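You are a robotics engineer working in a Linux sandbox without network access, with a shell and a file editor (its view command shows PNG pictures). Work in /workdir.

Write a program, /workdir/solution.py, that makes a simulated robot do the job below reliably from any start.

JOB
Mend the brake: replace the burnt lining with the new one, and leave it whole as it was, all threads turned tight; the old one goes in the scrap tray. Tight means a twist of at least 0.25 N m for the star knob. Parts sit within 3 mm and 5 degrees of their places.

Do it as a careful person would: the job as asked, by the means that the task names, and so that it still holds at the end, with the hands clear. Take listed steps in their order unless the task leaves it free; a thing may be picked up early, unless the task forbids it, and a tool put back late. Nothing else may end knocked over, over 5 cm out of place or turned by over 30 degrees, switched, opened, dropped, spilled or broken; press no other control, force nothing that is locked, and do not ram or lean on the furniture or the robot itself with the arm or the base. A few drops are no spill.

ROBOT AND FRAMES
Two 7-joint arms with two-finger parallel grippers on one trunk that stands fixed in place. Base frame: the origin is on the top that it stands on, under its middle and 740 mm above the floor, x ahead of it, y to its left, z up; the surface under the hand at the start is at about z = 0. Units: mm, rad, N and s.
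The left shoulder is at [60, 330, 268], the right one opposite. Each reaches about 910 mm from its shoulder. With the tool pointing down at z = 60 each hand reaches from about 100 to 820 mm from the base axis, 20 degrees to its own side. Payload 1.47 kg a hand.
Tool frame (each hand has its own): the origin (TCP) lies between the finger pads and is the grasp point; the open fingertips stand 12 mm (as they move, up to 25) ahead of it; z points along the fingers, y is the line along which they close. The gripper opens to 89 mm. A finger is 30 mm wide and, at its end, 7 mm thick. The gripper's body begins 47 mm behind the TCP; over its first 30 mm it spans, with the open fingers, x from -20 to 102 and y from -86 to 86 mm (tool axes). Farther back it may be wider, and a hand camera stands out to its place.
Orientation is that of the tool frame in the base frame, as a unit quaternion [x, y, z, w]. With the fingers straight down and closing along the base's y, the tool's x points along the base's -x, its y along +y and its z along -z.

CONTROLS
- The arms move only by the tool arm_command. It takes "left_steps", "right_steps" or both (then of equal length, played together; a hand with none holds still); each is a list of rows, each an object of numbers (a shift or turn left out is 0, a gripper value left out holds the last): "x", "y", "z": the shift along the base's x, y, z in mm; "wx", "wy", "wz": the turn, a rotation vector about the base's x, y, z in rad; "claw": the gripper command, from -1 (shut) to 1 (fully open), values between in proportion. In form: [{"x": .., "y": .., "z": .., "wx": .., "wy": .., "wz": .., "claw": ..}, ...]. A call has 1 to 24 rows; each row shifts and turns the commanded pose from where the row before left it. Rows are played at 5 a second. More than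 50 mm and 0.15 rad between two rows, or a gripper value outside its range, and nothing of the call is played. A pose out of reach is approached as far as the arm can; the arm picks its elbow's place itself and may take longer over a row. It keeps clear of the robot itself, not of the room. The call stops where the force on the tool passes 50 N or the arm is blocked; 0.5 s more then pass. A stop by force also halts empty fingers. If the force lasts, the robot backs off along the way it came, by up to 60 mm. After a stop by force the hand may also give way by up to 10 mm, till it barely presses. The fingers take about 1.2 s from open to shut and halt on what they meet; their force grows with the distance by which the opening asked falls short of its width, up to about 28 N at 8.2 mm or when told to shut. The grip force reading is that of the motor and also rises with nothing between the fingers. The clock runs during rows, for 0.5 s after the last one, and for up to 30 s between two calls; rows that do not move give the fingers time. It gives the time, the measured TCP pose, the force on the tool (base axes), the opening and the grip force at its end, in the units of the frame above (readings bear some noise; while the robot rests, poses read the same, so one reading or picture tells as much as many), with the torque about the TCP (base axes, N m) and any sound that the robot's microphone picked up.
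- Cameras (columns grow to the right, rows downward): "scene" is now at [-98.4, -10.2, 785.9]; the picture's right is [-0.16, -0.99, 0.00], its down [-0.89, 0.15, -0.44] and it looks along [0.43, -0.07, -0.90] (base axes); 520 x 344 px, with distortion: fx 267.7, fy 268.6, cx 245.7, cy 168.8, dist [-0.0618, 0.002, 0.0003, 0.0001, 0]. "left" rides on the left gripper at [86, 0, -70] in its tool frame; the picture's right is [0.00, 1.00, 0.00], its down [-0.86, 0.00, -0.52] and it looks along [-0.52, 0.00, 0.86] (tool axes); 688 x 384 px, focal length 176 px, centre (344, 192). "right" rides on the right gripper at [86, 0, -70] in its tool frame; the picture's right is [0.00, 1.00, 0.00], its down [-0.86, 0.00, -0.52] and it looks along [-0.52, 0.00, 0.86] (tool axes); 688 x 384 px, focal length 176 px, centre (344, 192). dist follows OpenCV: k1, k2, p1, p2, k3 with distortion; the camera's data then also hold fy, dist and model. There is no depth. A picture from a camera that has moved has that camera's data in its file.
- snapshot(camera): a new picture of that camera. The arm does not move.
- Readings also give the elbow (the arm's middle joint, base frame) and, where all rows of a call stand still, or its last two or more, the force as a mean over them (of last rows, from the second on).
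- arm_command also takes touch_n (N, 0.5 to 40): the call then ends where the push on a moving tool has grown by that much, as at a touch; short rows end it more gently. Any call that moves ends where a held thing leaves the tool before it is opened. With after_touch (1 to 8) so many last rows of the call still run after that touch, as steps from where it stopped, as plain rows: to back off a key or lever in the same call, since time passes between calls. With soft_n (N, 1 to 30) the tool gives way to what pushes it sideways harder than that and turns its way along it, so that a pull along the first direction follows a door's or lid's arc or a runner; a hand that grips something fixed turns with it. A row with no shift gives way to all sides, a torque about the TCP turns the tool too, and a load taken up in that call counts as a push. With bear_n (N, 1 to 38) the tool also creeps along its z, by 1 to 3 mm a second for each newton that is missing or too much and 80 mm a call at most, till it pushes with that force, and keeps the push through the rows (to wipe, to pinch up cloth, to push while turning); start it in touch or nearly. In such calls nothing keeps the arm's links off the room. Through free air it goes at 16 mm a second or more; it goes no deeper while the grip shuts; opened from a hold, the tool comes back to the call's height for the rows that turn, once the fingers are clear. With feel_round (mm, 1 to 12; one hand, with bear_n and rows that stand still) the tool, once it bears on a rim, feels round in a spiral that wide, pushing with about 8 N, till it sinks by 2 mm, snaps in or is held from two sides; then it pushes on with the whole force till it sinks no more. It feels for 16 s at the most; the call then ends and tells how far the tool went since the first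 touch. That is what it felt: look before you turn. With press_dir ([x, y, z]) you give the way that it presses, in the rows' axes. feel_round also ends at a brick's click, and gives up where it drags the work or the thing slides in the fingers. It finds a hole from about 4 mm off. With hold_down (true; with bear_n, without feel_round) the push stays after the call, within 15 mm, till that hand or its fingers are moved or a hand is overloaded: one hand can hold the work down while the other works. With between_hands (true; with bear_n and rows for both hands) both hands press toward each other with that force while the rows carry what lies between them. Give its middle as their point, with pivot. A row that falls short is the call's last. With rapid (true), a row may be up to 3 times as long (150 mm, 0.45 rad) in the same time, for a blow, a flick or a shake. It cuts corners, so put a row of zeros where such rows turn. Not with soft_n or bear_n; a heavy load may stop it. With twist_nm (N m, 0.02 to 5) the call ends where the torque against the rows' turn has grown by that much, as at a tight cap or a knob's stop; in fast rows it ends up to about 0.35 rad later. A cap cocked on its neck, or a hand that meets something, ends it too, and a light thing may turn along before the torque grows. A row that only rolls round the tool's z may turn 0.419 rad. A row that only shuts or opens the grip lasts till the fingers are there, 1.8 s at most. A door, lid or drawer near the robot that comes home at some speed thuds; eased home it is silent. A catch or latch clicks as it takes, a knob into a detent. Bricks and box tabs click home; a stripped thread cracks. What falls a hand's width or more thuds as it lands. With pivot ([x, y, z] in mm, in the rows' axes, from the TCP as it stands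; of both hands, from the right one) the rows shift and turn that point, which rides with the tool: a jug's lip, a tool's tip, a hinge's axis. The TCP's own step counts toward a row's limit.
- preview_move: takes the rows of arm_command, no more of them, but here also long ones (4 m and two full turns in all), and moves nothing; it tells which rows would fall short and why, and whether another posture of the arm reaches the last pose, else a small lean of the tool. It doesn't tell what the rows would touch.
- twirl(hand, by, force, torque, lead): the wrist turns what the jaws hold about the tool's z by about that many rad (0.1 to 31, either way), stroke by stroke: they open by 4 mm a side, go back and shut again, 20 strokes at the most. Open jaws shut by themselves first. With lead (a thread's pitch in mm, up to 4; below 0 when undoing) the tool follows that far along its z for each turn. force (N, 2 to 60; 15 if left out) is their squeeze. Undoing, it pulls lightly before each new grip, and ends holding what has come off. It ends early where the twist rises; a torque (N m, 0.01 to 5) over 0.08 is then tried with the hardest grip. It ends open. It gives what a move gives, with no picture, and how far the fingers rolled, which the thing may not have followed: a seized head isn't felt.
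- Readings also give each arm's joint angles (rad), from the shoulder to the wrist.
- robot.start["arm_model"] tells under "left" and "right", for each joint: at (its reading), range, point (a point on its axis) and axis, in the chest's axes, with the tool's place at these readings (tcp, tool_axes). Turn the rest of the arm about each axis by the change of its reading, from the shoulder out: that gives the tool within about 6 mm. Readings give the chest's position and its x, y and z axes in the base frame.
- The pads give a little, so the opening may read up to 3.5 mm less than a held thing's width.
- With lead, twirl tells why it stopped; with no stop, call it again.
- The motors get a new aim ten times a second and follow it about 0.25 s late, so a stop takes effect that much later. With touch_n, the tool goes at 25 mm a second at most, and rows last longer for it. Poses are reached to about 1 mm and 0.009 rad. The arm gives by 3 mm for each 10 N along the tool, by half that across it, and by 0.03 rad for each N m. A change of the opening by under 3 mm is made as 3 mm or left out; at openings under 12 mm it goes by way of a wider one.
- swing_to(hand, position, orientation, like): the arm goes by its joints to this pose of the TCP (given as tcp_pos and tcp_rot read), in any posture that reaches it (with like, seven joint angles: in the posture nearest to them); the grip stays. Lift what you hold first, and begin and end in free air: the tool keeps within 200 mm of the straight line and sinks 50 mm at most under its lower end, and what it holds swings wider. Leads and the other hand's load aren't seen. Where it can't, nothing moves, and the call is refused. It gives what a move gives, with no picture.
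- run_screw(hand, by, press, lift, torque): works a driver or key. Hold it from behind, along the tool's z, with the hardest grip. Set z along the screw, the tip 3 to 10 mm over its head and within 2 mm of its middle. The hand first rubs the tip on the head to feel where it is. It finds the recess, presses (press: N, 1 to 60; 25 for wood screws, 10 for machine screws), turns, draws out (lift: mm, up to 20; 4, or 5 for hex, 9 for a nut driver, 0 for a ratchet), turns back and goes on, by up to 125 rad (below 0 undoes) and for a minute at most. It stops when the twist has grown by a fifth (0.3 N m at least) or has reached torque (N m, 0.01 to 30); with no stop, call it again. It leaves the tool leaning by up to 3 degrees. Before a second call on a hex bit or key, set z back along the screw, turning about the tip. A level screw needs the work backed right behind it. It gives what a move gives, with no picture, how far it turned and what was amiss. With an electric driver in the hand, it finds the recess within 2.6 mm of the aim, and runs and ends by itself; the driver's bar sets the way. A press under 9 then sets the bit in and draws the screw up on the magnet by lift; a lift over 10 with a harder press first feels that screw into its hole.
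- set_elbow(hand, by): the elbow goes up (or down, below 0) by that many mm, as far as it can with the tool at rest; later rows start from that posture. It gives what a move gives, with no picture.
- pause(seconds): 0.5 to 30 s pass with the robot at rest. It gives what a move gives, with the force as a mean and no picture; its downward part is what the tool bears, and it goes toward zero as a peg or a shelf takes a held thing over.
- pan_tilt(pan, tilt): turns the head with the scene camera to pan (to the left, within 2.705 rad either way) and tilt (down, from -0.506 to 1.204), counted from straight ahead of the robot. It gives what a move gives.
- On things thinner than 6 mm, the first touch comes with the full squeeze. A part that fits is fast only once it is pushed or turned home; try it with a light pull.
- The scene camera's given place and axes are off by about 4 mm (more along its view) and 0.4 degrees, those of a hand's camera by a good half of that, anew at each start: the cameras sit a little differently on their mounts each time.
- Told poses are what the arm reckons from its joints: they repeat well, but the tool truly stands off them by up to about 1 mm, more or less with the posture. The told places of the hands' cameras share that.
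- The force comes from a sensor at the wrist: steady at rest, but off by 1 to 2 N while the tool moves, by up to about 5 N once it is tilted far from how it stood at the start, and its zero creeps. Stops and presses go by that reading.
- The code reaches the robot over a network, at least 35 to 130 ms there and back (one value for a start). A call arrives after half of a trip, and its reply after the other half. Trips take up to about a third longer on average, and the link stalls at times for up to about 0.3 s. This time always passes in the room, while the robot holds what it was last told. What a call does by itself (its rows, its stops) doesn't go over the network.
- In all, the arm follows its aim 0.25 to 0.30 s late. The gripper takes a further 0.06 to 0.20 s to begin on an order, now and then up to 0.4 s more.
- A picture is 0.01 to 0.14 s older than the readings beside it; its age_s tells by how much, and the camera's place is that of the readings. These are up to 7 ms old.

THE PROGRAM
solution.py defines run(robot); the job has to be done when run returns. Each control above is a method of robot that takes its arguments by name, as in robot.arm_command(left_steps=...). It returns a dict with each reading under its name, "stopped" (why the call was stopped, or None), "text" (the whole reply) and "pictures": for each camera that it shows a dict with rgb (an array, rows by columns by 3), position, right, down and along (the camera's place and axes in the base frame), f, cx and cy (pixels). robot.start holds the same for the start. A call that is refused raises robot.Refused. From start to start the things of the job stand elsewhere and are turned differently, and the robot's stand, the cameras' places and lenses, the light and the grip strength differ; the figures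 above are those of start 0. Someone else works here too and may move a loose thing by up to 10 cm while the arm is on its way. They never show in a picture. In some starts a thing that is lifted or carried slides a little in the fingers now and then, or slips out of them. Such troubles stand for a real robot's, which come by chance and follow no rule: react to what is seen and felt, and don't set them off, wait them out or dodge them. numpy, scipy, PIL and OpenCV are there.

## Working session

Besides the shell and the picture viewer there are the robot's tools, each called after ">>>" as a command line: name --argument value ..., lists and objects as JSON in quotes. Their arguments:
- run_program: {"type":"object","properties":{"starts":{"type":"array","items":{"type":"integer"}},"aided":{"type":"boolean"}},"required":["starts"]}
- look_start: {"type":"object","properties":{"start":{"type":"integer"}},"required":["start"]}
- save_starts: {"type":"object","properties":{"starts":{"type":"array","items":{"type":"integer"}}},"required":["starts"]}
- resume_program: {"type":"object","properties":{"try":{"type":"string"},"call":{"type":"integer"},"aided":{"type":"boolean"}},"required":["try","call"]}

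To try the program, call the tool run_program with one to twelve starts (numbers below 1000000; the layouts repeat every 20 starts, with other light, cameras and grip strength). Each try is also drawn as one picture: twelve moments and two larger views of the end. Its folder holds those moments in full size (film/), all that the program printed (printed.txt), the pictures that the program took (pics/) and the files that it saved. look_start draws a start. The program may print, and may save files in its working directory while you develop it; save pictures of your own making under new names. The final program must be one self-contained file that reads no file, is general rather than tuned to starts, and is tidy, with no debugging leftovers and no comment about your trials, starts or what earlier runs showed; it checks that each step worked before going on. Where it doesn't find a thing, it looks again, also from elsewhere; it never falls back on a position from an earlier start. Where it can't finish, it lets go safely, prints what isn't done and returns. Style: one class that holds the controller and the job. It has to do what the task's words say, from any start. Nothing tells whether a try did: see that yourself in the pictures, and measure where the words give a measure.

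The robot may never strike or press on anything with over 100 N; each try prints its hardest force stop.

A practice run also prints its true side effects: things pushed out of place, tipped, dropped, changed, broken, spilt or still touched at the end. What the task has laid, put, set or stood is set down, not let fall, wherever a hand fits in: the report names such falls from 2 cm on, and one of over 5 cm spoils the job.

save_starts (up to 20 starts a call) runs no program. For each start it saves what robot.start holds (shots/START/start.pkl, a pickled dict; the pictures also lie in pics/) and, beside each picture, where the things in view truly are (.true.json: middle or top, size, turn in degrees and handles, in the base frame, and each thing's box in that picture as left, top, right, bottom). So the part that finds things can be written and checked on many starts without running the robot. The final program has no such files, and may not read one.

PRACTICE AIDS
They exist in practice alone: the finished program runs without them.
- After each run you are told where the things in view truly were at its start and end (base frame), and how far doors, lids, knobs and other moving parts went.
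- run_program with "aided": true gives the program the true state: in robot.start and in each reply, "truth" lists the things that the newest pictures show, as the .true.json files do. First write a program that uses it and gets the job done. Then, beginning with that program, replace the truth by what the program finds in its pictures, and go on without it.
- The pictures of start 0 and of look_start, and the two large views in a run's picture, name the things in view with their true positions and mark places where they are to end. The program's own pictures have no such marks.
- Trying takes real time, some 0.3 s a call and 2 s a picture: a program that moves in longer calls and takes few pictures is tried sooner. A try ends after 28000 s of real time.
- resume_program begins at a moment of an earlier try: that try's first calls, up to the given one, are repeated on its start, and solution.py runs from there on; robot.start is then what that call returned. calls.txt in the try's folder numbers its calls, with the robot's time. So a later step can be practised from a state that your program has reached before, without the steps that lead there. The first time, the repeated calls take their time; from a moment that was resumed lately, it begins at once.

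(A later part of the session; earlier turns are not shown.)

```bash
cd /workdir && cat src/c_things.py src/d_find.py
```

```text
# ---------------------------------------------------------------- the things of the job

STUD_TOP = 117.0
SHAFT_TOP = 70.8
PLATE_MIDDLE = 8.1
PITCH = 1.5
FORK_WIDTH, FORK_MIDDLE = 20.0, 41.0

# The angles, in degrees, at which a fallen part may lean on the stud and on the table.
COCKS = 7, 14, 22, 31
TUMBLES = (12, 25, 38, 52), (70, 90), (109, 130), (150, 166, 180)

# Colours as ranges of Picture.tints, each with its lower and upper bounds.
ORANGE = [((0.02, -1.6, -2.2), (0.8, 0.1, 0.8))]
YELLOW = [((-0.3, -4.0, -2.0), (0.25, -0.08, 0.9)), ((-0.3, -4.0, 0.35), (-0.04, 0.2, 1.2))]
STEEL = [((-0.6, 0.05, -1.2), (0.12, 0.8, 1.3))]
BLACK = [((-0.6, 0.06, -3.5), (0.13, 0.8, 0.9)), ((-0.6, -0.5, -3.5), (0.4, 0.8, -0.9))]
BLUE = [((-1.5, 0.2, -1.5), (-0.1, 2.0, 0.9))]
RED = [((0.14, -2.0, -2.5), (3.0, 0.6, 0.8))]
WOOD = [((-0.13, -0.4, -1.0), (0.2, 0.22, 0.35)), ((-0.04, -0.4, 0.35), (0.2, 0.22, 0.7))]


class Thing:
    """A thing's shape and colour, and its pose once it has been seen.

    face: points on its top that show its colour. period: the turn about z after which it looks
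    the same. band: the heights between which the fingers take it. seat: its height on the brake.
    """

    def __init__(self, name, solids, face, colour, period, band=None, seat=None):
        self.name, self.solids, self.face, self.colour = name, solids, face, colour
        self.period, self.band, self.seat = period, band, seat
        self.width = 2 * max(solid.radius for solid in solids)
        self.height = max(solid.z1 for solid in solids)
        self.is_part, self.forked = band is not None, period > np.pi
        self.rim = rim_points([solid for solid in solids if solid.hole is not None])
        self.stances = [upright(0, 0, 0, yaw) for yaw in ([0] if self.is_part else np.arange(0, period, 0.13))]
        self.tumbles = [tilted(degrees) for degrees in TUMBLES[:2 if period > 1 else None] if self.is_part]
        self.pose = None


def rim_points(solids):
    """Some points on the upper and lower rims of the solids; the origin if there are none."""
    return np.concatenate([np.c_[thinned([solid.outline], 13)[0], np.full(13, z)]
                           for solid in solids for z in (solid.z0, solid.z1)] or [np.zeros((1, 3))])


def tilted(degrees, step=0.25):
    """Attitudes that lean by each of these angles toward all sides, about step rad apart."""
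    return [rigid(turn=tilt * np.array([np.cos(way), np.sin(way), 0])) for tilt in np.radians(degrees)
            for way in np.arange(0, 2 * np.pi, step / max(np.sin(tilt), 0.01))]


def ring(radius, z):
    return np.c_[circle(radius, count=20), np.full(20, z)]


def brake_base():
    bolts = [Solid(circle(5.55, x, y, count=6), 12.7, 15.3, bevel=0.3) for x in (-33, 48.4) for y in (-48.35, 48.35)]
    solids = [Solid(box(-42.3, 58.5, -58.55, 58.55), 0, 12.7, bevel=1.5), *bolts,
              Solid(circle(28), 12.7, 36, weight=0), Solid(circle(24.9), 36, 40, bevel=0.8),
              Solid(box(-7.67, 7.67, -7.67, 7.67), 40, SHAFT_TOP), Solid(circle(4.8), SHAFT_TOP, STUD_TOP - 0.7, bevel=1.2),
              Solid(circle(4.1, 41.6), 12.7, 74, bevel=1.2)]
    face = grid((-25, -5, 15, 35), (-52, -40, 40, 52), [12.7])
    return Thing("brake", solids, face, BLUE, 2 * np.pi)


def lining(name, seat):
    fork = [box(24, 36.95, -10, 10), box(36.95, 49.2, 4.67, 10), box(36.95, 49.2, -10, -4.67)]
    solids = [Solid(circle(26), 0, 11, circle(12.5), 1.35, 0.8), *(Solid(piece, 4.1, 6.9, bevel=0.3) for piece in fork)]
    return Thing(name, solids, ring(19, 11), ORANGE, 2 * np.pi, (0, 11), seat)


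def brake_disc():
    solids = [Solid(circle(25), 0, 13, box(-8.2, 8.2, -8.2, 8.2), 0.95)]
    return Thing("brake disc", solids, ring(18, 13), STEEL, np.pi / 2, (0, 13), 51)


def spring_plate():
    solids = [Solid(circle(24), 0, 8, circle(6.35), 0.55), Solid(circle(13), 8, 28.6, circle(6.35), weight=0),
              Solid(circle(15.3), 28.6, 32, circle(6.35))]
    return Thing("spring plate", solids, ring(20, 8), YELLOW, 0, (0, 8), 75)


def star_knob():
    solids = [Solid(circle(22.75, lobes=7, depth=1.87, count=84), 10, 24, circle(5.6), 0.3, 0.2, dark=True),
              Solid(circle(11), 0, 10, circle(5.6), 0.8, 0.2, dark=True)]
    return Thing("star knob", solids, ring(14, 24), BLACK, 2 * np.pi / 7, (9, 24), 107)


def scrap_tray():
    def rounded(radius):
        corners = circle(radius, count=24)
        return corners + 54 * np.sign(corners + 1e-6 * corners[:, ::-1] * [-1, 1])

    solids = [Solid(rounded(11), 0, 25, rounded(8), 1.0), Solid(rounded(8), 0, 4, weight=0)]
    return Thing("scrap tray", solids, grid(span(52, 26), span(52, 26), [12]), RED, np.pi / 2)


# ---------------------------------------------------------------- the hand

FULL_GAP = 89.0


def fingertip(gap):
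    """How far the fingertips stand ahead of the TCP."""
    return np.interp(gap, [0, 16, 28, 38, 46, 52, 56, 64, 75, 89], [24.4, 25.5, 25.3, 24.6, 23.8, 22.7, 22, 20.3, 17.5, 12.4])


def hand_in_view(gap):
    """What of the hand may block its own camera's view."""
    solids = [Solid(box(-20, 35, -50, 50), -110, -46)]
    for side in (-1, 1):
        solids += [Solid(box(-17, 17, *sorted([side * (gap / 2 + 0.3), side * (gap / 2 + 15)])), -47, fingertip(gap) + 2),
                   Solid(box(-19, 19, *sorted([side * (gap / 2 + 10), side * 90])), -60, fingertip(gap) - 30)]
    return solids


def hand_points(width, gap):
    """Points on the hand as it shuts from gap on a thing of that width."""
    def block(*ranges):
        return grid(*(np.linspace(low, high, 1 + int(np.ceil((high - low) / 10))) for low, high in ranges))

    tip, side = fingertip(width), gap / 2
    half = np.concatenate([block((-15, 15), (width / 2 + 1, side + 8), (tip, tip)),
                           block((-15, 15), (side, side + 13), (-20, tip - 10)),
                           *(block((-9, 9), (side + 15 + out, side + 15 + out), (-14 - 1.2 * out, -14 - 1.2 * out))
                             for out in range(0, 33, 8)),
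                           block((-21, 21), (0, 54), (-44, -44)), block((68, 103), (0, 16), (-50, -50)),
                           block((105, 105), (0, 16), (-100, -60)), block((-60, -60), (0, 22), (-130, -75)),
                           block((-50, -50), (0, 40), (-260, -140)), block((50, 50), (0, 40), (-260, -140))])
    return np.concatenate([half, half * [1, -1, 1]])


# ---------------------------------------------------------------- finding things

CHANCE_EDGE = 0.2
# How far a fit may shift and turn a thing: every way, or only as on a level top.
FREE, LEVEL = (3, 3, 3, 0.2, 0.2, 0.5), (3, 3, 0.1, 0.003, 0.003, 0.5)


def likely_poses(thing, pictures, attitudes, places, relief, count=4):
    """Where the pictures may show the thing, at rest in one of the attitudes, the likeliest first."""
    shares = np.array([picture.sees(places + 10 * UP) / np.linalg.norm(places - picture.eye, axis=1) ** 2
                       for picture in pictures])
    shares /= shares.sum(0) + 1 / 700 ** 2
    best, poses = np.zeros(len(places)), np.zeros((len(places), 4, 4))
    for attitude in attitudes:
        rests = places + relief.rest(places, apply(attitude, thing.rim))[:, None] * UP
        merit = sum(share * np.mean([picture.coloured(thing.colour, rests + point)
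                                     for point in apply(attitude, thing.face[::2])], axis=0)
                    for picture, share in zip(pictures, shares))
        tried = np.flatnonzero(merit > 0.35)
        outline = [apply(attitude, each) for each in thinned(visible_edges(thing.solids, attitude, 1e5 * UP)[:2], 70)]
        edges = sum(share[tried] * picture.edge_scores(*outline, rests[tried]).mean(1)
                    for picture, share in zip(pictures, shares))
        scores = np.minimum(merit[tried], 0.7) * edges
        better = tried[scores > best[tried]]
        best[tried] = np.maximum(best[tried], scores)
        poses[better] = attitude
        poses[better, :3, 3] = rests[better]
    found = []
    while len(found) < count and best.max() > 0.06:
        found.append(poses[best.argmax()])
        best[np.linalg.norm(places - places[best.argmax()], axis=1) < 0.6 * thing.width] = 0
    return found


def edge_support(solids, picture, pose, shifts, others, count=150):
    """How well the picture shows a body's edges, with the body moved by each of the shifts.

    An edge that shows counts for it, one that is missing against it, and a hidden one not at all.
    """
    edges = visible_edges(solids, pose, picture.eye, [*picture.blockers, *others])
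    points, tangents, weights = thinned(edges, count)
    shown = picture.edge_scores(apply(pose, points), tangents @ pose[:3, :3].T, shifts) - CHANCE_EDGE
    return shown @ weights * len(edges[0]) / max(len(points), 1)


def best_match(thing, pictures, guesses, shifts, others, doubts=0.0):
    """Of the guessed poses, each moved by each of the shifts, the one whose edges show best.

    doubts: how much counts against each guess from the outset.
    """
    scores = np.array([sum(edge_support(thing.solids, picture, guess, shifts, others) for picture in pictures)
                       for guess in guesses]) - np.reshape(doubts, (-1, 1))
    guess, shift = np.unravel_index(scores.argmax(), scores.shape)
    return moved(guesses[guess], shifts[shift])


def rough_calibration(bodies, pictures):
    """The level shift of the bodies, and that of the camera on its seat, at which their edges show best."""
    shifts, offsets, steps = level_shifts(7.5), grid(*3 * [span(7.5, 1.5)]), span(15, 1.5)
    scores = 0
    for picture in pictures:
        support = sum(edge_support(solids, picture, pose, grid(*3 * [steps]), bodies[:i] + bodies[i + 1:], 60)
                      for i, (solids, pose) in enumerate(bodies))
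        places = np.moveaxis(shifts[:, None] - offsets @ picture.pose[:3, :3].T - steps[0], 2, 0) / 1.5
        scores = scores + ndimage.map_coordinates(support.reshape(3 * [len(steps)]), places, order=1, mode="nearest")
    shift, offset = np.unravel_index(scores.argmax(), scores.shape)
    return shifts[shift], offsets[offset]


def headings(thing, pose, reach=np.pi, step=0.1):
    """The pose turned about its own z, by up to reach either way."""
    return [pose @ upright(0, 0, 0, turn) for turn in span(min(reach, thing.period / 2), step)]


def farther(pose, eye, share):
    """The pose moved away from the eye, so that a body there looks smaller by that share."""
    return moved(pose, share * (apply(pose, 8 * UP) - eye))


def fitted(thing, pictures, guess, slack, others, axes=np.eye(3)):
    """The pose near guess that fits the pictures, and how well (0 to 1) edges and colour agree with it.

    slack: how far it is expected to lie from guess, along and about the given axes. Light and blur
    change how large a thing looks, so its size is left a little free.
    """
    def pose_at(values):
        return moved(guess, axes @ values[:3], axes @ values[3:6])

    def layout(values):
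        return [(picture.pose, farther(pose_at(values), picture.eye, values[6])) for picture in pictures]

    values, share = fit_edges([(picture, thing.solids, others) for picture in pictures], layout,
                              (*slack, 0.006 * thing.is_part + 1e-5), (2, 1.5, 1, 0.8, 0.8))
    pose = pose_at(values)
    fitted.size = values[6]
    face = apply(pose, thing.face)
    coloured = np.concatenate([picture.coloured(thing.colour, face[picture.sees(face, [(thing.solids, pose), *others])])
                               for picture in pictures])
    return pose, share * min(1.0, (coloured.sum() + 1) / (0.5 * len(coloured) + 1))


def resting_pose(thing, pictures, guess, shifts, turn, others):
    """The pose that fits the pictures, from guess moved by one of the shifts and likely turned by less than turn."""
    guesses = headings(thing, guess)
    doubts = [6.0 * (norm(difference(pose, guess)[1]) > turn + 0.01) for pose in guesses]
    guess = best_match(thing, pictures, guesses, shifts, others, doubts)
    guess = best_match(thing, pictures, headings(thing, guess, 0.12, 0.03), level_shifts(1, 0.5), others)
    tell_lean = np.sin(tilt_of(guess)) > 0.05 and len(pictures) > 1
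    return fitted(thing, pictures, guess, FREE if tell_lean else LEVEL, others)


def in_plain_view(thing, pictures, pose, others):
    """How much of the thing's main body (0 to 1) at that pose the best of the pictures shows in its own colour."""
    core = apply(pose, rim_points(thing.solids[:1]) * [0.8, 0.8, 1])
    shares = []
    for picture in pictures:
        own = hidden_by([([solid for solid in thing.solids[1:] if solid.weight], pose)], core, picture.eye)
        shown = picture.sees(core, others) & picture.coloured(thing.colour, core)
        shares.append((shown & ~own).sum() / max((~own).sum(), 8))
    return max(shares)


def near_colour(thing, pictures, places):
    """Those of the places that lie near a patch which has the thing's colour and not the table's."""
    patch = level_shifts(3, 3) + 12 * UP
    marked = np.any([np.all([picture.coloured(thing.colour, places + spot) & ~picture.coloured(WOOD, places + spot)
                             for spot in patch[::2]], axis=0) & picture.sees(places + 12 * UP)
                     for picture in pictures], axis=0)
    return places[cKDTree(places[marked]).query(places, distance_upper_bound=28)[0] < 28]


def sightings(thing, pictures, places, relief, others, count):
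    """Poses at which the pictures seem to show the thing, each with how well, the clearest first.

    Only where it is not clearly seen standing is it looked for in other attitudes.
    """
    def rated(attitudes, spots):
        for guess in likely_poses(thing, pictures, attitudes, spots, relief, count):
            pose, quality = resting_pose(thing, pictures, guess, level_shifts(3), np.pi, others)
            perched = apply(pose, thing.rim)[:, 2].min() > 20
            yield pose, quality * min(1, in_plain_view(thing, pictures, pose, others) / 0.7) * (0.8 if perched else 1)

    found = list(rated(thing.stances, places))
    if not any(quality > 0.72 for _, quality in found):
        places = near_colour(thing, pictures, places)
        found += [sighting for attitudes in thing.tumbles if len(places) for sighting in rated(attitudes, places)]
    return sorted(found, key=lambda sighting: -sighting[1])


def caught_pose(part, pictures, seat, others):
    """The pose at which the pictures best show a part on the stud, where it may have caught askew above its seat."""
    def rated(height, attitudes):
        guesses = [raised(seat, height) @ attitude for attitude in attitudes]
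        guess = best_match(part, pictures, guesses, grid(span(8, 2), span(8, 2), span(9, 1.5)), others)
        guess, _ = resting_pose(part, pictures, guess, level_shifts(1, 0.5), np.pi, others)
        pose, quality = fitted(part, pictures, guess, FREE, others)
        return pose, quality * min(1, in_plain_view(part, pictures, pose, others) / 0.7)

    return max((rated(height, attitudes) for height in np.arange(9, STUD_TOP + 9 - part.seat, 18)
                for attitudes in ([np.eye(4)], tilted(COCKS, 0.15))), key=lambda fit: fit[1])[0]


def level_shifts(reach, step=1.5):
    return grid(span(reach, step), span(reach, step), [0])


class Relief:
    """A map of how high things stand over the table."""

    CELL, CORNER, SHAPE = 2.0, np.array([-100.0, -600.0]), (450, 650)
    MARGINS = 2, 4, 6, 10, 14, 20

    def __init__(self, clutter, bodies):
        heights = clutter.copy()
        for solids, pose in bodies:
            for solid in solids:
                rims = [apply(pose, np.c_[np.tile(rim, (2, 1)), np.repeat([solid.z0, solid.z1], len(rim))])
                        for rim in (solid.outline, solid.hole) if rim is not None]
                hulls = [cv2.convexHull(self.cells(rim)[:, ::-1].astype(np.int32)) for rim in rims]
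                layer = cv2.fillPoly(np.zeros_like(heights), hulls, float(rims[0][:, 2].max()))
                heights = np.maximum(heights, layer)
        self.heights = heights
        self.widened = [cv2.dilate(heights, cv2.getStructuringElement(cv2.MORPH_ELLIPSE, (margin + 1, margin + 1)))
                        for margin in self.MARGINS]

    @classmethod
    def cells(cls, points):
        return np.clip(np.rint((points[..., :2] - cls.CORNER) / cls.CELL), 0, np.array(cls.SHAPE) - 1).astype(int)

    @classmethod
    def places(cls):
        return grid(*(low + cls.CELL * np.arange(count) for low, count in zip(cls.CORNER, cls.SHAPE)), [0])

    def rest(self, places, points):
        """How high the origin of a body with these points comes to lie when it is lowered at each place."""
        return np.max([self.heights[tuple(self.cells(places + point).T)] - point[2] for point in points], axis=0)

    def room(self, points):
        """By how many mm points that come down from above pass all things; 0 where they meet one."""
        cells = tuple(self.cells(points).T)
        clear = [margin for margin, heights in zip(self.MARGINS, self.widened) if (points[:, 2] > heights[cells] + 1).all()]
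        return max(clear, default=0)
```

```bash
cd /workdir && sed -n 1,400p src/f_job.py
```

```text
# ---------------------------------------------------------------- the controller and the job

SHOULDER = np.array([60.0, 330.0])
TRAVEL_HEIGHT = 178.0
OPENING = 14.0
LEANS = (-0.52, 1.0), (-0.35, 0.8)
STROKE = 2 * np.pi * 5 / 7
LEAD = PITCH / (2 * np.pi)
FIRM_TWIST, LEAST_TWIST = 0.42, 0.33
PROBES = (0, 0, 0), (0, 0, 0), (0, 0, 0.045), (0, 0, -0.045), (-1.2, 0, 0), (0, 1, 0), (0, -1, 0), (1.2, 0, 0)
FELL_SHORT = "the arm fell short"
HOME = pointing_down(330, 60, 350)
PLAIN_POSTURE = [0.8, -0.1, 0.0, 1.9, 0.0, 1.5, -2.35]
TABLE = grid(np.arange(20, 640, 3.0), np.arange(-480, 600, 3.0), [0])
LOOKOUTS = [pointing_down(x, y, 270, yaw, 0.54)
            for x, y, yaw in ((330, 60, 0), (370, -130, 0), (380, 260, 0.6), (300, -60, 1.6), (400, 130, 4.4))]


class Mishap(Exception):
    """A step did not work; it may be tried again."""


class Hopeless(Exception):
    """The job cannot be finished."""


def bearing(tool):
    return np.arctan2(tool[1, 3] - SHOULDER[1], tool[0, 3] - SHOULDER[0])


def wrist_angle(tool):
    """About what the left arm's last joint reads with the tool at this pose."""
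    return wrap(yaw_and_lean(tool)[0] - bearing(tool) - np.pi)


def strain(tool):
    """How awkward a pose is for the left arm: the wrist near its stop, or the arm folded up tight."""
    twist, radius = abs(wrist_angle(tool)), norm(tool[:2, 3] - 250 * tool[:2, 2] - SHOULDER)
    return 0.05 * twist ** 2 + 15 * max(0, twist - 2.55) + max(0, 240 - radius) / 20


def line(start, end, step, turn_step, swing=None):
    """Tool poses on the way from start to end; swing is the change of yaw, where not the shortest."""
    (yaw, lean), (end_yaw, end_lean) = yaw_and_lean(start), yaw_and_lean(end)
    swing = wrap(end_yaw - yaw) if swing is None else swing
    shift = end[:3, 3] - start[:3, 3]
    count = int(np.ceil(max(norm(shift) / step, (abs(swing) + norm(end_lean - lean)) / turn_step, 1e-6)))
    return [moved(pointing_down(*start[:3, 3], yaw + share * swing), share * shift, lean + share * (end_lean - lean))
            for share in np.arange(1, count + 1) / count]


def rows_for(start, poses):
    steps = [np.concatenate(difference(pose, before)) for before, pose in zip([start, *poses], poses)]
    return [dict(zip(("x", "y", "z", "wx", "wy", "wz"), step.tolist())) for step in steps]


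class BrakeMender:
    """Takes the brake apart with the left hand, swaps the burnt lining and builds it up again."""

    def __init__(self, robot):
        self.robot, self.reading = robot, robot.start
        self.aim = self.tool
        self.mount = np.eye(4)
        self.clutter = np.zeros(Relief.SHAPE, np.float32)
        self.held = self.grip = self.width = None
        self.choice, self.bad_choices = HOME, []
        self.tight = False
        self.brake, self.tray = brake_base(), scrap_tray()
        self.knob, self.new, self.burnt = star_knob(), lining("new lining", None), None
        self.stack = [lining("lower lining", 40), brake_disc(), lining("upper lining", 64), spring_plate(), self.knob]
        self.things = [self.brake, self.tray, self.new, *self.stack]

    # ------------------------------------------------------------ moving

    def pose_of(self, hand):
        return rigid(self.reading[hand + "_tcp_pos"], Rotation.from_quat(self.reading[hand + "_tcp_rot"]).as_rotvec())

    @property
    def tool(self):
        return self.pose_of("left")

    @property
    def gap(self):
        return self.reading["left_finger_gap"]

    def play(self, poses, gap=None, **options):
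        """Take the tool through the poses, one to a row. Returns why it stopped early, if it did."""
        for first in range(0, len(poses), 24):
            part = poses[first:first + 24]
            rows = rows_for(self.aim, part)
            if gap is not None:
                rows[0]["claw"] = float(2 * gap / FULL_GAP - 1)
            try:
                self.reading = self.robot.arm_command(left_steps=rows, **options)
            except self.robot.Refused as refusal:
                raise Mishap(f"a move was refused: {refusal}") from None
            stopped, before = self.reading["stopped"], self.aim
            shift, turn = difference(self.tool, part[-1])
            if stopped and "row's line" in stopped:
                way = unit(part[-1][:3, 3] - before[:3, 3])
                self.aim = moved(part[-1], way * (way @ shift), turn)
            elif stopped:
                self.aim = self.tool
            elif norm(shift) > 4 or norm(turn) > 0.06:
                self.aim, stopped = self.tool, FELL_SHORT
            else:
                self.aim = moved(part[-1], 0.2 * shift, 0.2 * turn)
            self.watch_grip(stopped)
            if stopped:
                return stopped
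        return None

    def watch_grip(self, stopped):
        part = self.held
        if part:
            part.pose = self.tool @ self.grip
            if self.gap < self.width - 7 or "left the tool" in (stopped or ""):
                self.held = part.pose = None
                raise Mishap(f"the {part.name} slipped out of the fingers")

    def move(self, target, gap=None, step=40.0, **options):
        return self.play(line(self.aim, target, step, 0.14), gap, **options)

    def settle(self, target):
        """Correct what the arm is off from the target that it has just moved to."""
        for _ in range(3):
            shift, turn = difference(self.tool, target)
            if norm(shift) < 1.0 and norm(turn) < 0.02:
                return
            self.aim = self.tool
            self.move(target)
        if norm(self.tool[:3, 3] - target[:3, 3]) > 3:
            raise Mishap("the hand does not get to its place")

    def route(self, target, step=40.0, turn_step=0.14):
        """Up to where the hand clears all things, across, and down to target, within the wrist's range."""
        up, over = (raised(pose, max(0, TRAVEL_HEIGHT - pose[2, 3])) for pose in (self.aim, target))
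        swing = wrist_angle(over) - self.reading["left_joint angles"][6] + bearing(over) - bearing(up)
        swing += wrap(yaw_and_lean(over)[0] - yaw_and_lean(up)[0] - swing)
        return (line(self.aim, up, step, turn_step) + [up] + line(up, over, step, turn_step, swing)
                + [over] + line(over, target, step, turn_step))

    def travel(self, target, gap=None):
        stopped = self.play(self.route(target), gap)
        if stopped == FELL_SHORT:
            stopped = self.play(self.route(target), gap)
        if stopped:
            raise Mishap(f"the hand was held up on its way: {stopped}")

    def reaches(self, target):
        reply = self.robot.preview_move(left_steps=rows_for(self.aim, self.route(target, 400, 1.0)))
        return "fall short" not in reply["text"]

    def unwind(self):
        """High over the table, swing the arm into its plain posture."""
        self.move(raised(self.aim, max(0, HOME[2, 3] - self.aim[2, 3])))
        try:
            self.reading = self.robot.swing_to(hand="left", position=HOME[:3, 3].tolist(), like=PLAIN_POSTURE,
                                               orientation=Rotation.from_matrix(HOME[:3, :3]).as_quat().tolist())
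        except self.robot.Refused as refusal:
            print(f"The arm keeps its posture: {refusal}")
        self.aim = self.tool
        self.watch_grip(self.reading["stopped"])

    def feel_down(self, by, step=4.0, force=5.0):
        """Lower the tool until it meets something. Returns whether it did."""
        return bool(self.move(raised(self.aim, -by), step=step, touch_n=force))

    def open_jaws(self):
        self.held = None
        self.play([self.aim], self.width + OPENING)

    def choose(self, options, part):
        """Of the tool poses, each with its cost, the best that has room for the hand and is in reach."""
        def drawback(tool):
            offs = [difference(tool, other) for other in self.bad_choices]
            return strain(tool) + sum(norm(shift) < 20 and norm(turn) < 0.3 for shift, turn in offs)

        relief, points = Relief(self.clutter, self.bodies(part)), hand_points(self.width, self.width + OPENING)
        rooms = [relief.room(apply(tool, points)) for _, tool in options]
        rated = [(cost + drawback(tool) + 4 / room, tool) for (cost, tool), room in zip(options, rooms) if room]
        for _, tool in sorted(rated, key=lambda option: option[0])[:80]:
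            if self.reaches(tool):
                self.choice = tool
                return tool
        raise Mishap(f"there is no room for the hand at the {part.name}")

    # ------------------------------------------------------------ seeing

    def look(self):
        data = self.robot.snapshot(camera="left")["pictures"]["left"]
        return Picture(data, self.mount, [(hand_in_view(self.gap), self.tool)])

    def look_from(self, tools):
        pictures = []
        for tool in tools:
            if self.reaches(tool):
                self.travel(tool, None if self.held else FULL_GAP)
                pictures.append(self.look())
        return pictures

    def views_of(self, place, wrist_angles=(-0.9, 0.9)):
        """Pictures of a place on the table from above, one for each angle of the wrist."""
        relief, points = Relief(self.clutter, []), hand_points(FULL_GAP, FULL_GAP)
        for share in 0, 0.25, 0.5, 1:
            out = place[:2] + share * (LOOKOUTS[0][:2, 3] - place[:2]) - SHOULDER
            spot = SHOULDER + unit(out) * np.clip(norm(out), 270, 640)
            views = [pointing_down(*spot, TRAVEL_HEIGHT, np.arctan2(out[1], out[0]) + np.pi + angle)
                     for angle in wrist_angles]
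            if all(relief.room(apply(view, points)) for view in views):
                break
        return self.look_from(sorted(views, key=lambda view: abs(wrist_angle(view) - wrist_angle(self.aim))))

    def bodies(self, but=None):
        return [(thing.solids, thing.pose) for thing in self.things if thing is not but and thing.pose is not None]

    def seat_of(self, part, heading=0.0):
        return self.brake.pose @ upright(0, 0, part.seat, heading)

    def on_stud(self, pose):
        return self.brake.pose is not None and norm(pose[:2, 3] - self.brake.pose[:2, 3]) < 14 and pose[2, 3] > 30

    def confirm(self, thing, pictures, guess, turn=np.pi, least=0.5):
        """Take on the pose near guess at which the pictures show the thing, if there is one."""
        on_stud, others = self.on_stud(guess), self.bodies(thing)
        if on_stud and abs(guess[2, 3] - thing.seat) < 2.5 and tilt_of(guess) < 0.06:
            guess = upright(*guess[:2, 3], thing.seat, yaw_of(guess))
        pose, quality = resting_pose(thing, pictures, guess, level_shifts(1.5 if on_stud else 6), turn, others)
        self.note("confirm", thing, pictures, pose, quality)
        seen = quality > least and all(norm(pose[:3, 3] - other[:3, 3]) > 8 for solids, other in others
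                                       if solids is not self.tray.solids)
        if seen:
            thing.pose = pose
        return seen

    def check_delivery(self, part):
        """Make sure that a new picture shows the part where it was put; on the stud, at what height."""
        pictures, guess = [self.look()], part.pose
        if self.on_stud(guess):
            seats = headings(part, self.seat_of(part, yaw_of(guess) - yaw_of(self.brake.pose)), 0.2)
            guess = best_match(part, pictures, seats, grid([0], [0], np.arange(0, STUD_TOP + 3 - part.seat, 0.5)), self.bodies(part))
        if not self.confirm(part, pictures, guess, 0.2):
            raise Mishap(f"the {part.name} is not where it was put")

    def still_there(self, thing):
        """Whether a new picture shows the thing where it was."""
        before = thing.pose
        if not self.confirm(thing, [self.look()], before, 0.2, 0.38):
            return False
        shift, turn = difference(thing.pose, before)
        return norm(shift) < 4 and (norm(turn) < 0.25 or not thing.forked)

    def fit_brake(self, pictures, guess, spreads, knob_turn=None):
        """Fit the whole brake and the camera's seat on the hand to pictures. Returns both poses and how well they fit.

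        The knob counts only once its heading on the brake is known.
        """
        things = [self.brake, *self.stack]
        seats = [np.eye(4)] + [upright(0, 0, part.seat, (knob_turn or 0) * (part is self.knob)) for part in self.stack]
        bodies = [(thing.solids, guess @ seat) for thing, seat in zip(things, seats)]
        pairs = [(picture, i) for picture in pictures for i in range(len(things) - (knob_turn is None))]
        start = inverse(pictures[0].told) @ pictures[0].pose

        def poses(values):
            return moved(guess, values[6:9], values[9] * UP), start @ rigid(values[:3], values[3:6])

        def layout(values):
            base, mount = poses(values)
            cameras = [picture.told @ mount for picture, _ in pairs]
            return [(camera, farther(base @ seats[i], camera[:3, 3], values[10 + i])) for camera, (_, i) in zip(cameras, pairs)]

        values, quality = fit_edges([(picture, things[i].solids, bodies[:i] + bodies[i + 1:]) for picture, i in pairs],
                                    layout, [3, 3, 3, 0.006, 0.006, 0.006, 3, 3, 0.05, 0.05] + [0.002] * len(things), spreads)
        for picture in pictures:
            picture.pose = picture.told @ start
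        return *poses(values), quality

    def calibrate(self, guess):
        """Fit the brake's pose and the camera's seat on the hand to close views from all round."""
        pictures = self.look_from([self.over_brake(guess, 148, wrist) for wrist in (-2.4, -1.2, 0, 1.2, 2.4)])
        if len(pictures) < 3:
            return False
        shift, offset = rough_calibration([(self.brake.solids, guess)] + [(part.solids, raised(guess, part.seat))
                                                                        for part in self.stack], pictures)
        for picture in pictures:
            picture.pose = picture.told @ rigid(offset)
        guess, mount, _ = self.fit_brake(pictures, moved(guess, shift), (4, 3, 2, 1.5, 1))
        for picture in pictures:
            picture.pose = picture.told @ mount
        knob = best_match(self.knob, pictures, headings(self.knob, raised(guess, self.knob.seat), step=0.03),
                          grid([0], [0], span(3, 0.5)), [])
        base, mount, quality = self.fit_brake(pictures, guess, (1.5, 1, 0.8, 0.8), yaw_of(knob) - yaw_of(guess))
        self.note("calibrate", self.brake, pictures, base, quality)
        if quality > 0.5:
            self.mount, self.brake.pose = mount, base
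            for part in self.stack:
                part.pose = self.seat_of(part, (yaw_of(knob) - yaw_of(guess)) * (part is self.knob))
            self.tell_burnt(pictures)
        return quality > 0.5

    def find_brake(self):
        """Look over the table until the brake is found. Returns the pictures."""
        pictures, half_turn = [], upright(PLATE_MIDDLE * 2, 0, 0, np.pi)
        for lookouts in LOOKOUTS[:3], LOOKOUTS[3:]:
            pictures += self.look_from(lookouts)
            guesses = likely_poses(self.brake, pictures, self.brake.stances, TABLE, Relief(self.clutter, []), 3)
            fits = [self.fit_brake(pictures, guess @ twin, (4, 3, 2, 1.5, 1, 0.8))
                    for guess in guesses for twin in (np.eye(4), half_turn)]
            for pose, _, quality in sorted(fits, key=lambda fit: -fit[2]):
                self.note("sighting", self.brake, pictures, pose, quality)
                if quality > 0.45 and self.calibrate(pose):
                    return pictures
        raise Hopeless("the brake is nowhere to be seen")

    def tell_burnt(self, pictures):
        """Of the linings on the brake, the burnt one is the one whose side looks less red."""
        def redness(part):
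            side = apply(part.pose, np.c_[circle(part.width / 2), np.full(len(circle(part.width / 2)), part.height / 2)])
            return np.median(np.concatenate([
                picture.sample(picture.tints, picture.project(side[picture.sees(side, self.bodies())]))[:, 0]
                for picture in pictures]))

        self.note(f"redness {[redness(part) for part in self.stack if part.forked]}", self.brake, [], None, 0)
        self.burnt = min((part for part in self.stack if part.forked), key=redness)
        self.burnt.name, self.burnt.colour, self.new.seat = "burnt lining", BLACK, self.burnt.seat

    def spot(self, thing, pictures, places, count, least):
        """Poses at those places at which the pictures show the thing at least so well, the clearest first."""
        free = (self.clutter[tuple(Relief.cells(places).T)] == 0) & (np.linalg.norm(places[:, :2] - SHOULDER, axis=1) > 95)
        others = self.bodies(thing)
        found = sightings(thing, pictures, places[free], Relief(self.clutter, others), others, count)
        for pose, quality in found[:5]:
            self.note("sighting", thing, pictures, pose, quality)
        return [pose for pose, quality in found if quality > least]

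    def inspect(self, thing, place):
        """Look closely at a place. Returns whether the thing was found there."""
        pictures = self.views_of(place)
        poses = self.spot(thing, pictures, place + level_shifts(30 if thing.is_part else 9, 3), 1, 0.52)
        return bool(poses) and self.confirm(thing, pictures, poses[0])

    def find_on_stud(self, part):
        """Look at the brake from three sides. Returns whether the part was found on its stud."""
        pictures = self.views_of(self.brake.pose[:3, 3], (-1.6, 0, 1.6))
        return bool(pictures) and self.confirm(part, pictures, caught_pose(part, pictures, self.seat_of(part), self.bodies(part)))

    def search(self, thing, pictures):
        """Find a thing in the given pictures, or else in new ones from the lookouts."""
        thing.pose, inspected = None, []
        for lookouts, least in ([], 0.45), (LOOKOUTS[:3], 0.3), (LOOKOUTS[3:], 0.3):
            pictures = self.look_from(lookouts) or pictures
            for pose in self.spot(thing, pictures, TABLE, 4, least)[:8]:
                place = pose[:3, 3] * [1, 1, 0]
                if all(norm(place - other) > 20 for other in inspected):
                    if self.inspect(thing, place):
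                        return
                    inspected.append(place)
        raise Hopeless(f"the {thing.name} is nowhere to be seen")

    def take_stock(self, part):
        """Look again at the part in work and at all that lies near the hand, and find what is not where it was."""
        here = self.tool[:3, 3]
        pictures = self.views_of(here)

        def gone(thing):
            if thing is not part and (self.on_stud(thing.pose) or norm(thing.pose[:2, 3] - here[:2]) > 150):
                return False
            face = apply(thing.pose, thing.face)
            clear = [picture for picture in pictures if thing is part or picture.sees(face, self.bodies(thing)).mean() > 0.8]
            return bool(clear) and not self.confirm(thing, clear, thing.pose, least=0.45)

        missing = [thing for thing in self.things[1:] if thing is not self.held and (thing.pose is None or gone(thing))]
        for thing in missing:
            thing.pose = None
        for thing in missing:
            by_brake = thing is part and norm(here[:2] - self.brake.pose[:2, 3]) < 120
            if not (by_brake and self.find_on_stud(thing)):
                self.search(thing, pictures)

    def survey(self):
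        """Find the things of the job, and mark as tall all else that is not bare table."""
        pictures = self.find_brake()
        for picture in pictures:
            picture.pose = picture.told @ self.mount
        self.search(self.tray, pictures)
        self.search(self.new, pictures)
        places = Relief.places()
        bare = np.any([picture.coloured(WOOD, places) for picture in pictures], axis=0)
        for thing in self.things:
            bare |= np.linalg.norm(places - thing.pose[:3, 3], axis=1) < thing.width / 2 + 25
        bare |= np.linalg.norm(places[:, :2] - SHOULDER, axis=1) < 150
        other = cv2.morphologyEx((~bare).reshape(Relief.SHAPE).astype(np.uint8), cv2.MORPH_OPEN, np.ones((9, 9)))
        other = cv2.morphologyEx(other, cv2.MORPH_CLOSE, cv2.getStructuringElement(cv2.MORPH_ELLIPSE, (61, 61)))
        self.clutter = 270 * other.astype(np.float32)

    def gauge(self, part, picture):
        """Measure how the held part sits in the fingers: about as it was taken, unless it has clearly turned or slid."""
        axes, others = self.tool[:3, :3], self.bodies(part)
```

```bash
cd /workdir && sed -n 401,792p src/f_job.py
```

```text
        turned = best_match(part, [picture], headings(part, part.pose, 0.18, 0.03), level_shifts(1, 0.5), others)
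        tilted = [moved(pose, turn=tilt * axes[:, 1]) for pose in (part.pose, turned) for tilt in span(0.48, 0.08)]
        slid = best_match(part, [picture], tilted, grid(span(7, 1), [0], span(9, 1)) @ axes.T, others)
        firm, loose = (1, 1, 0.02, 0.001, 0.001, 0.3), (1, 0.5, 3, 0.005, 0.1, 0.1)
        fits = [(doubt, *fitted(part, [picture], guess, slack, others, axes))
                for doubt, guess, slack in ((0, part.pose, firm), (0.02, turned, firm), (0.12, slid, loose))]
        doubt, pose, quality = max(fits, key=lambda fit: fit[2] - fit[0])
        self.note("gauge" if doubt < 0.1 else "SLID", part, [picture], pose, quality)
        if quality > 0.4:
            part.pose, self.grip = pose, inverse(self.tool) @ pose

    # ------------------------------------------------------------ taking and setting down

    def pinch(self, spot, pitch):
        """The tool pose at that pitch whose fingers shut along the spot's y, reaching down to just above the spot."""
        beyond = min(15 * np.cos(pitch), 3.3 / max(np.tan(abs(pitch)), 0.01))
        side = np.sign(pitch) or 1
        return spot @ pointing_down(beyond * side, 0, 1.8, 0, pitch) @ rigid((15 * side, 0, -fingertip(self.width)))

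    def grips(self, part, offset, twists, goal=None):
        """Tool poses, each with its cost, that take the part at that offset toward its fork, in any of the twists."""
        options = []
        for pitch in (0, 0.35, -0.35, 0.52, -0.52, 0.65, 0.8):
            for twist in twists:
                grip = self.pinch(upright(offset, 0, part.band[0], twist), pitch)
                cost = (pitch != 0) * (2 + 3 * abs(pitch))
                if part.period > 1:
                    cost += 0.4 * abs(np.sin(2 * twist))
                if part.forked and goal is not None:
                    cost += 0.4 * (np.cos(twist) > 0) + (pitch == 0) * min(strain(goal @ grip), 2)
                options.append((cost, part.pose @ grip))
        return options

    def righting_grips(self, part):
        """Tool poses, each with its cost, that take a toppled part so that leaning the hand rights it."""
        x, y, z = apply(part.pose, np.mean(part.band) * UP)
        tilt, way = tilt_of(part.pose), np.arctan2(part.pose[1, 2], part.pose[0, 2])
        sides = [(yaw, 1) for yaw in span(np.pi, 0.2)] if tilt > 2.9 else [(way + np.pi, 1), (way, -1)]
        return [(4 * max(0, tilt + sense * pitch - abs(LEANS[0][sense > 0]) - 0.7) + abs(pitch),
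                 self.pinch(upright(x, y, max(z - 9, 0), yaw), pitch))
                for yaw, sense in sides for pitch in (0, -0.3, -0.52, 0.35, 0.52, 0.8)]

    def best_grip(self, part, goal):
        """The tool pose that takes the part across its rim or, with no room for that, across its fork."""
        if tilt_of(part.pose) > 0.9:
            return self.choose(self.righting_grips(part), part)
        twists = [twist for twist in np.radians(np.arange(0, 360, 7.5)) if not part.forked or abs(np.sin(twist)) < 0.52]
        try:
            return self.choose(self.grips(part, 0, twists, goal), part)
        except Mishap:
            if not part.forked or self.on_stud(part.pose):
                raise
        self.width = FORK_WIDTH
        return self.choose(self.grips(part, FORK_MIDDLE, (0, np.pi)), part)

    def reach_for(self, part, tool):
        """Bring the open fingers round the part, looking once more on the way."""
        expected = part.pose
        self.travel(raised(tool, 50), self.width + OPENING)
        if not self.still_there(part):
            raise Mishap(f"the {part.name} is not where it was")
        shift, turn = difference(part.pose, expected)
        tool = moved(expected, shift * [1, 1, 0], turn * UP * (part.forked and not self.on_stud(expected))) @ inverse(expected) @ tool
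        self.move(raised(tool, 50))
        if self.feel_down(50) and self.tool[2, 3] > tool[2, 3] + 2:
            self.move(raised(tool, 50))
            raise Mishap(f"the fingers met something on the way to the {part.name}")

    def shut_on(self, part):
        self.play([self.aim], 0.0)
        if not -4 < self.gap - self.width < 2:
            self.let_go()
            raise Mishap(f"the fingers missed the {part.name}")
        self.held, self.grip = part, inverse(self.tool) @ part.pose

    def let_go(self):
        self.open_jaws()
        self.move(raised(self.aim, 50))

    def lift(self, part):
        """Draw the held part off the stud, or just off the table."""
        before = self.aim
        height = STUD_TOP + 8 - apply(part.pose, part.rim)[:, 2].min() if self.on_stud(part.pose) else 15
        if self.move(raised(before, height), step=5, touch_n=15) not in (None, FELL_SHORT):
            self.feel_down(self.aim[2, 3] - before[2, 3])
            self.let_go()
            part.pose = None
            raise Mishap(f"the {part.name} sticks")

    def take(self, part, goal=None):
        """Pick a part up, if possible in a way that suits its goal."""
        self.width = part.width
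        if abs(self.reading["left_joint angles"][2]) > 1.3:
            self.unwind()
        if part is self.knob and self.on_stud(part.pose):
            self.unscrew()
        else:
            self.reach_for(part, self.best_grip(part, goal))
            self.shut_on(part)
        self.lift(part)

    def hold_at(self, pose):
        """The tool pose that puts the held part at pose."""
        return pose @ inverse(self.grip)

    def set_down(self, part, pose):
        """Lower the held part from just above until it stands at pose, and let go."""
        self.move(self.hold_at(raised(pose, 25)))
        self.feel_down(20) or self.feel_down(12, step=1.5, force=3)
        self.note("down", part, [], part.pose, 0)
        if part.pose[2, 3] > pose[2, 3] + 7:
            raise Mishap(f"something lies where the {part.name} was to go")
        self.let_go()
        part.pose = moved(pose, (part.pose[:3, 3] - pose[:3, 3]) * [1, 1, 0])

    def free_places(self, part):
        """Some free places on the table, each with a cost that is lowest near the brake and with room all round."""
        free = (Relief(self.clutter, self.bodies(part)).heights == 0).astype(np.uint8)
        places, room = Relief.places(), Relief.CELL * cv2.distanceTransform(free, cv2.DIST_L2, 5).ravel()
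        reach = np.linalg.norm(places[:, :2] - SHOULDER, axis=1)
        cost = np.linalg.norm(places - self.brake.pose[:3, 3], axis=1) + 8 * np.maximum(0, 74 - room)
        cost += 8 * np.maximum(0, np.abs(reach - 410) - 140) + 4 * np.maximum(0, 200 - places[:, 0])
        for _ in range(5):
            place = places[cost.argmin()]
            yield cost.min() / 40, place
            cost[np.linalg.norm(places - place, axis=1) < 50] = np.inf

    def park(self, part):
        """Set the held part down on a free place, as nearly upright as the hand can lean."""
        pitch = wrap(np.arctan2(self.grip[0, 2], -self.grip[2, 2]) - 0.7) + 0.7
        hand, options = hand_points(self.width, self.width + OPENING), []
        for tilt in {pitch - np.clip(pitch, *leans) for leans in LEANS}:
            attitude = rigid(turn=-tilt * self.grip[1, :3])
            attitude[2, 3] = -min(apply(attitude, part.rim)[:, 2].min(), apply(self.hold_at(attitude), hand)[:, 2].min() - 1.2)
            options += [(cost + 0.2 * abs(turn) + 8 * abs(tilt), self.hold_at(upright(*place, yaw_of(part.pose) + turn) @ attitude))
                        for cost, place in self.free_places(part) for turn in span(np.pi, np.pi / 8)]
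        tool = self.choose(options, part)
        pose = tool @ self.grip
        self.travel(raised(tool, 45))
        self.gauge(part, self.look())
        self.set_down(part, pose)

    def scrap(self, part):
        """Set the held part down in the middle of the tray."""
        centred = upright(-11.5, 0, 4)
        for _ in range(3):
            tool = self.choose([(0, self.hold_at(self.tray.pose @ upright(0, 0, 0, turn) @ centred))
                                for turn in span(np.pi, np.pi / 8)], part)
            pose = tool @ self.grip
            self.travel(raised(tool, 65))
            if self.still_there(self.tray):
                self.gauge(part, self.look())
                return self.set_down(part, pose)
            self.search(self.tray, self.views_of(self.tray.pose[:3, 3]))
        raise Mishap("the scrap tray does not stay in one place")

    # ------------------------------------------------------------ building up

    def align(self, part, goal, tries=3):
        """Bring the held part to goal, given in the brake's frame, by the sight of both."""
        picture = self.look()
        self.gauge(part, picture)
        base, quality = fitted(self.brake, [picture], self.brake.pose, (0.3, 0.3, 0.05, 1e-4, 1e-4, 0.001),
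                               self.bodies(self.brake))
        self.note("base", self.brake, [picture], base, quality)
        target = base @ goal
        if part.period < 1:
            target = target @ upright(0, 0, 0, yaw_of(part.pose) - yaw_of(target))
        for _ in range(tries):
            shift, turn = difference(target, part.pose)
            if norm(shift[:2]) < 0.4 and abs(shift[2]) < 1.5 and norm(turn[:2]) < 0.015 and abs(turn[2]) < 0.01:
                break
            self.move(target @ inverse(part.pose) @ self.aim)
        self.note("aligned", part, [], part.pose, 0)

    def over_stud(self, part, turns):
        """Carry the held part to just above the stud, turned so that the hand has room down at the seat.

        Returns the part's heading on the brake.
        """
        tools = [self.hold_at(self.seat_of(part, turn)) for turn in turns]
        tool = self.choose([(0, raised(tool, max(3, STUD_TOP - 40 - tool[2, 3]))) for tool in tools], part)
        goal = upright(0, 0, STUD_TOP + 6, yaw_of(inverse(self.brake.pose) @ tool @ self.grip))
        self.travel(self.hold_at(raised(self.brake.pose @ goal, 8)))
        self.align(part, goal)
        return yaw_of(goal)

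    def thread_on(self, part):
        """Slide the held part down the stud to its seat, and let go."""
        heading = self.over_stud(part, np.arange(0, 6.28, part.period or 0.5))
        entry = SHAFT_TOP + 4 if part.seat < SHAFT_TOP else STUD_TOP + 4
        self.feel_down(part.pose[2, 3] - entry)
        for attempt, (x, y, turn) in enumerate(PROBES):
            if attempt or part.seat < SHAFT_TOP:
                self.align(part, upright(x - 0.4 * part.forked, y, entry, heading + turn * (0.5 if part.forked else 1)))
            left = min(part.pose[2, 3] - part.seat + 2, self.tool[2, 3] - (STUD_TOP - 44))
            self.feel_down(left, step=2, force=6)
            self.note("down", part, [], part.pose, 0)
            if part.pose[2, 3] < part.seat + 2.5 or self.tool[2, 3] < STUD_TOP - 42:
                return self.let_go()
            self.move(raised(self.aim, entry - part.pose[2, 3]), step=4)
        self.lift(part)
        raise Mishap(f"the {part.name} does not go down to its seat")

    # ------------------------------------------------------------ the knob

    @staticmethod
    def over_brake(brake, height, wrist):
        """The tool pose in line with the stud of a brake at that pose, with the wrist at that angle."""
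        return pointing_down(*brake[:2, 3], height, bearing(brake) + np.pi + wrist)

    def knob_grip(self, wrist):
        """The tool pose that takes the knob on the stud with the wrist at that angle."""
        height = self.knob.pose[2, 3] + self.knob.band[0] + fingertip(self.knob.width)
        return self.over_brake(self.brake.pose, height, wrist)

    def turn_knob(self, angle, step, **options):
        """Turn the held knob about its axis, following its thread. Returns why it stopped early, if it did."""
        axis = upright(*(self.aim @ self.grip)[:2, 3])
        square = norm(axis[:2, 3] - self.aim[:2, 3]) < 2.5 and tilt_of(self.aim) > np.pi - 0.1
        count = int(np.ceil(abs(angle) / (step if square else min(step, 0.14))))
        return self.play([axis @ upright(0, 0, turn * LEAD, turn) @ inverse(axis) @ self.aim
                          for turn in angle * np.arange(1, count + 1) / count], **options)

    def regrip_knob(self, wrist, height):
        """Let go of the knob, now at that height, roll the wrist back to that angle and take the knob again."""
        knob = self.knob
        knob.pose = upright(*self.brake.pose[:2, 3], np.clip(height, knob.seat, STUD_TOP), yaw_of(knob.pose))
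        self.open_jaws()
        if tilt_of(self.aim) < np.pi - 0.05:
            self.move(raised(self.aim, 50))
            raise Mishap("the star knob sat askew in the fingers")
        self.play(line(self.aim, moved(self.aim, turn=(wrist - wrist_angle(self.aim)) * UP), 40, 0.38,
                       wrist - wrist_angle(self.aim)))
        self.settle(self.knob_grip(wrist))
        self.shut_on(knob)

    def pulls_off(self):
        """Whether the held knob follows a light pull; if not, the hand is back where it was."""
        before = self.aim
        if not self.move(raised(before, 6), step=1, touch_n=5):
            return True
        self.move(before)
        return False

    def unscrew(self):
        self.tight = False
        self.reach_for(self.knob, self.choose([(0, self.knob_grip(-STROKE / 2))], self.knob))
        self.shut_on(self.knob)
        for height in self.knob.pose[2, 3] + LEAD * STROKE * np.arange(1, 15):
            self.turn_knob(STROKE, 0.38)
            if self.pulls_off():
                return
            self.regrip_knob(-STROKE / 2, height)
        raise Hopeless("the star knob does not come off")

    def tighten(self):
        """Turn the held knob on in small steps until it is tight. Returns whether it got so.

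        The grip shudders under a twist, so the second highest reading counts.
        """
        twists = [0.0, 0.0]
        while len(twists) < 30 and sorted(twists)[-2] < FIRM_TWIST:
            self.turn_knob(-0.04, 0.04)
            twists.append(self.reading["left_wrist_torque"][2])
        self.note(f"twists {twists}", self.knob, [], None, 0)
        return sorted(twists)[-2] > LEAST_TWIST

    def screw_on(self, knob):
        self.over_stud(knob, [yaw_of(self.knob_grip(STROKE / 2) @ self.grip) - yaw_of(self.brake.pose)])
        self.feel_down(14, step=1, force=4)
        self.note("on stud", knob, [], knob.pose, 0)
        height = STUD_TOP - 2
        for _ in range(14):
            wrist = wrist_angle(self.aim)
            stiff = self.turn_knob(-STROKE / 2 - wrist, 0.25, twist_nm=0.1)
            height -= LEAD * (wrist - wrist_angle(self.aim))
            self.note(f"stroke {height:.1f}", knob, [], knob.pose, 0)
            self.regrip_knob(STROKE / 2, height)
            if stiff and self.tighten():
                self.tight = True
                return self.let_go()
        self.let_go()
        raise Mishap("the star knob does not get tight")

    # ------------------------------------------------------------ the job

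    def note(self, *things):
        pass

    def is_parked(self, part):
        return part.pose[2, 3] < 3 and tilt_of(part.pose) < 0.1

    def is_scrapped(self, part):
        points = apply(inverse(self.tray.pose) @ part.pose, [[0, 0, 0], [45, 0, 0]])
        return np.abs(points[:, :2]).max() < 62 and points[:, 2].max() < 8

    def is_seated(self, part):
        shift, turn = difference(part.pose, self.seat_of(part))
        return norm(shift) < 3 and (not part.forked or norm(turn) < 0.2)

    def is_tight(self, part):
        return self.tight and self.is_seated(part)

    def recover(self, part):
        """After a mishap, free the hand and see where everything is."""
        for _ in range(4):
            try:
                self.take_stock(part)
                if not self.held:
                    return
                self.park(part)
            except Mishap as mishap:
                print(f"Trying again: {mishap}.")
                self.unwind()
        raise Hopeless(f"the {part.name} is out of hand")

    def bring(self, part, deliver, arrived):
        """Take a part and deliver it, starting afresh after a mishap, until it is seen to have arrived."""
        goal = self.seat_of(part) if deliver in (self.thread_on, self.screw_on) else None
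        for _ in range(8):
            try:
                self.take(part, goal)
                if goal is not None and (tilt_of(self.grip) < 2.9 or self.width != part.width):
                    self.park(part)
                else:
                    deliver(part)
                self.check_delivery(part)
            except Mishap as mishap:
                print(f"Trying again: {mishap}.")
                self.bad_choices.append(self.choice)
                self.recover(part)
            if arrived(part):
                return
        raise Hopeless(f"the {part.name} could not be put in its place")

    def clear_right_hand(self):
        start = self.pose_of("right")
        rows = rows_for(start, line(start, pointing_down(260, -540, 380), 40, 0.14))
        self.reading = self.robot.arm_command(right_steps=rows)

    def steps(self):
        """The job as a list of (what to do, part, how to deliver it, how to tell that it has arrived)."""
        above = [part for part in self.stack if part.seat > self.burnt.seat]
        return [*((f"take off the {part.name}", part, self.park, self.is_parked) for part in reversed(above)),
                ("put the burnt lining in the scrap tray", self.burnt, self.scrap, self.is_scrapped),
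                *((f"put on the {part.name}", part, self.thread_on, self.is_seated) for part in (self.new, *above[:-1])),
                ("screw the star knob on tight", self.knob, self.screw_on, self.is_tight)]

    def get_ready(self):
        self.clear_right_hand()
        for _ in range(3):
            try:
                self.unwind()
                return self.survey()
            except Mishap as mishap:
                print(f"Trying again: {mishap}.")
        raise Hopeless("the table could not be looked over")

    def withdraw(self):
        """Set down what the hand may still hold, and take the hand clear."""
        if self.held and self.on_stud(self.held.pose):
            self.let_go()
        if self.held:
            try:
                self.park(self.held)
            except Mishap:
                if self.held:
                    self.feel_down(self.held.pose[2, 3] + 5)
                    self.let_go()
        self.move(raised(self.aim, max(0, HOME[2, 3] - self.aim[2, 3])))

    def mend(self):
        undone = ["replace the burnt lining"]
        try:
            self.get_ready()
            steps = self.steps()
            undone = [step[0] for step in steps]
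            for _, *step in steps:
                self.bring(*step)
                del undone[0]
            print("The brake is mended.")
        except (Hopeless, Mishap, self.robot.Refused) as trouble:
            print(f"Giving up: {trouble}. Not done: {'; '.join(undone)}.")
        try:
            self.withdraw()
        except Mishap as mishap:
            print(f"The hand could not be taken clear: {mishap}.")


def run(robot):
    BrakeMender(robot).mend()
```

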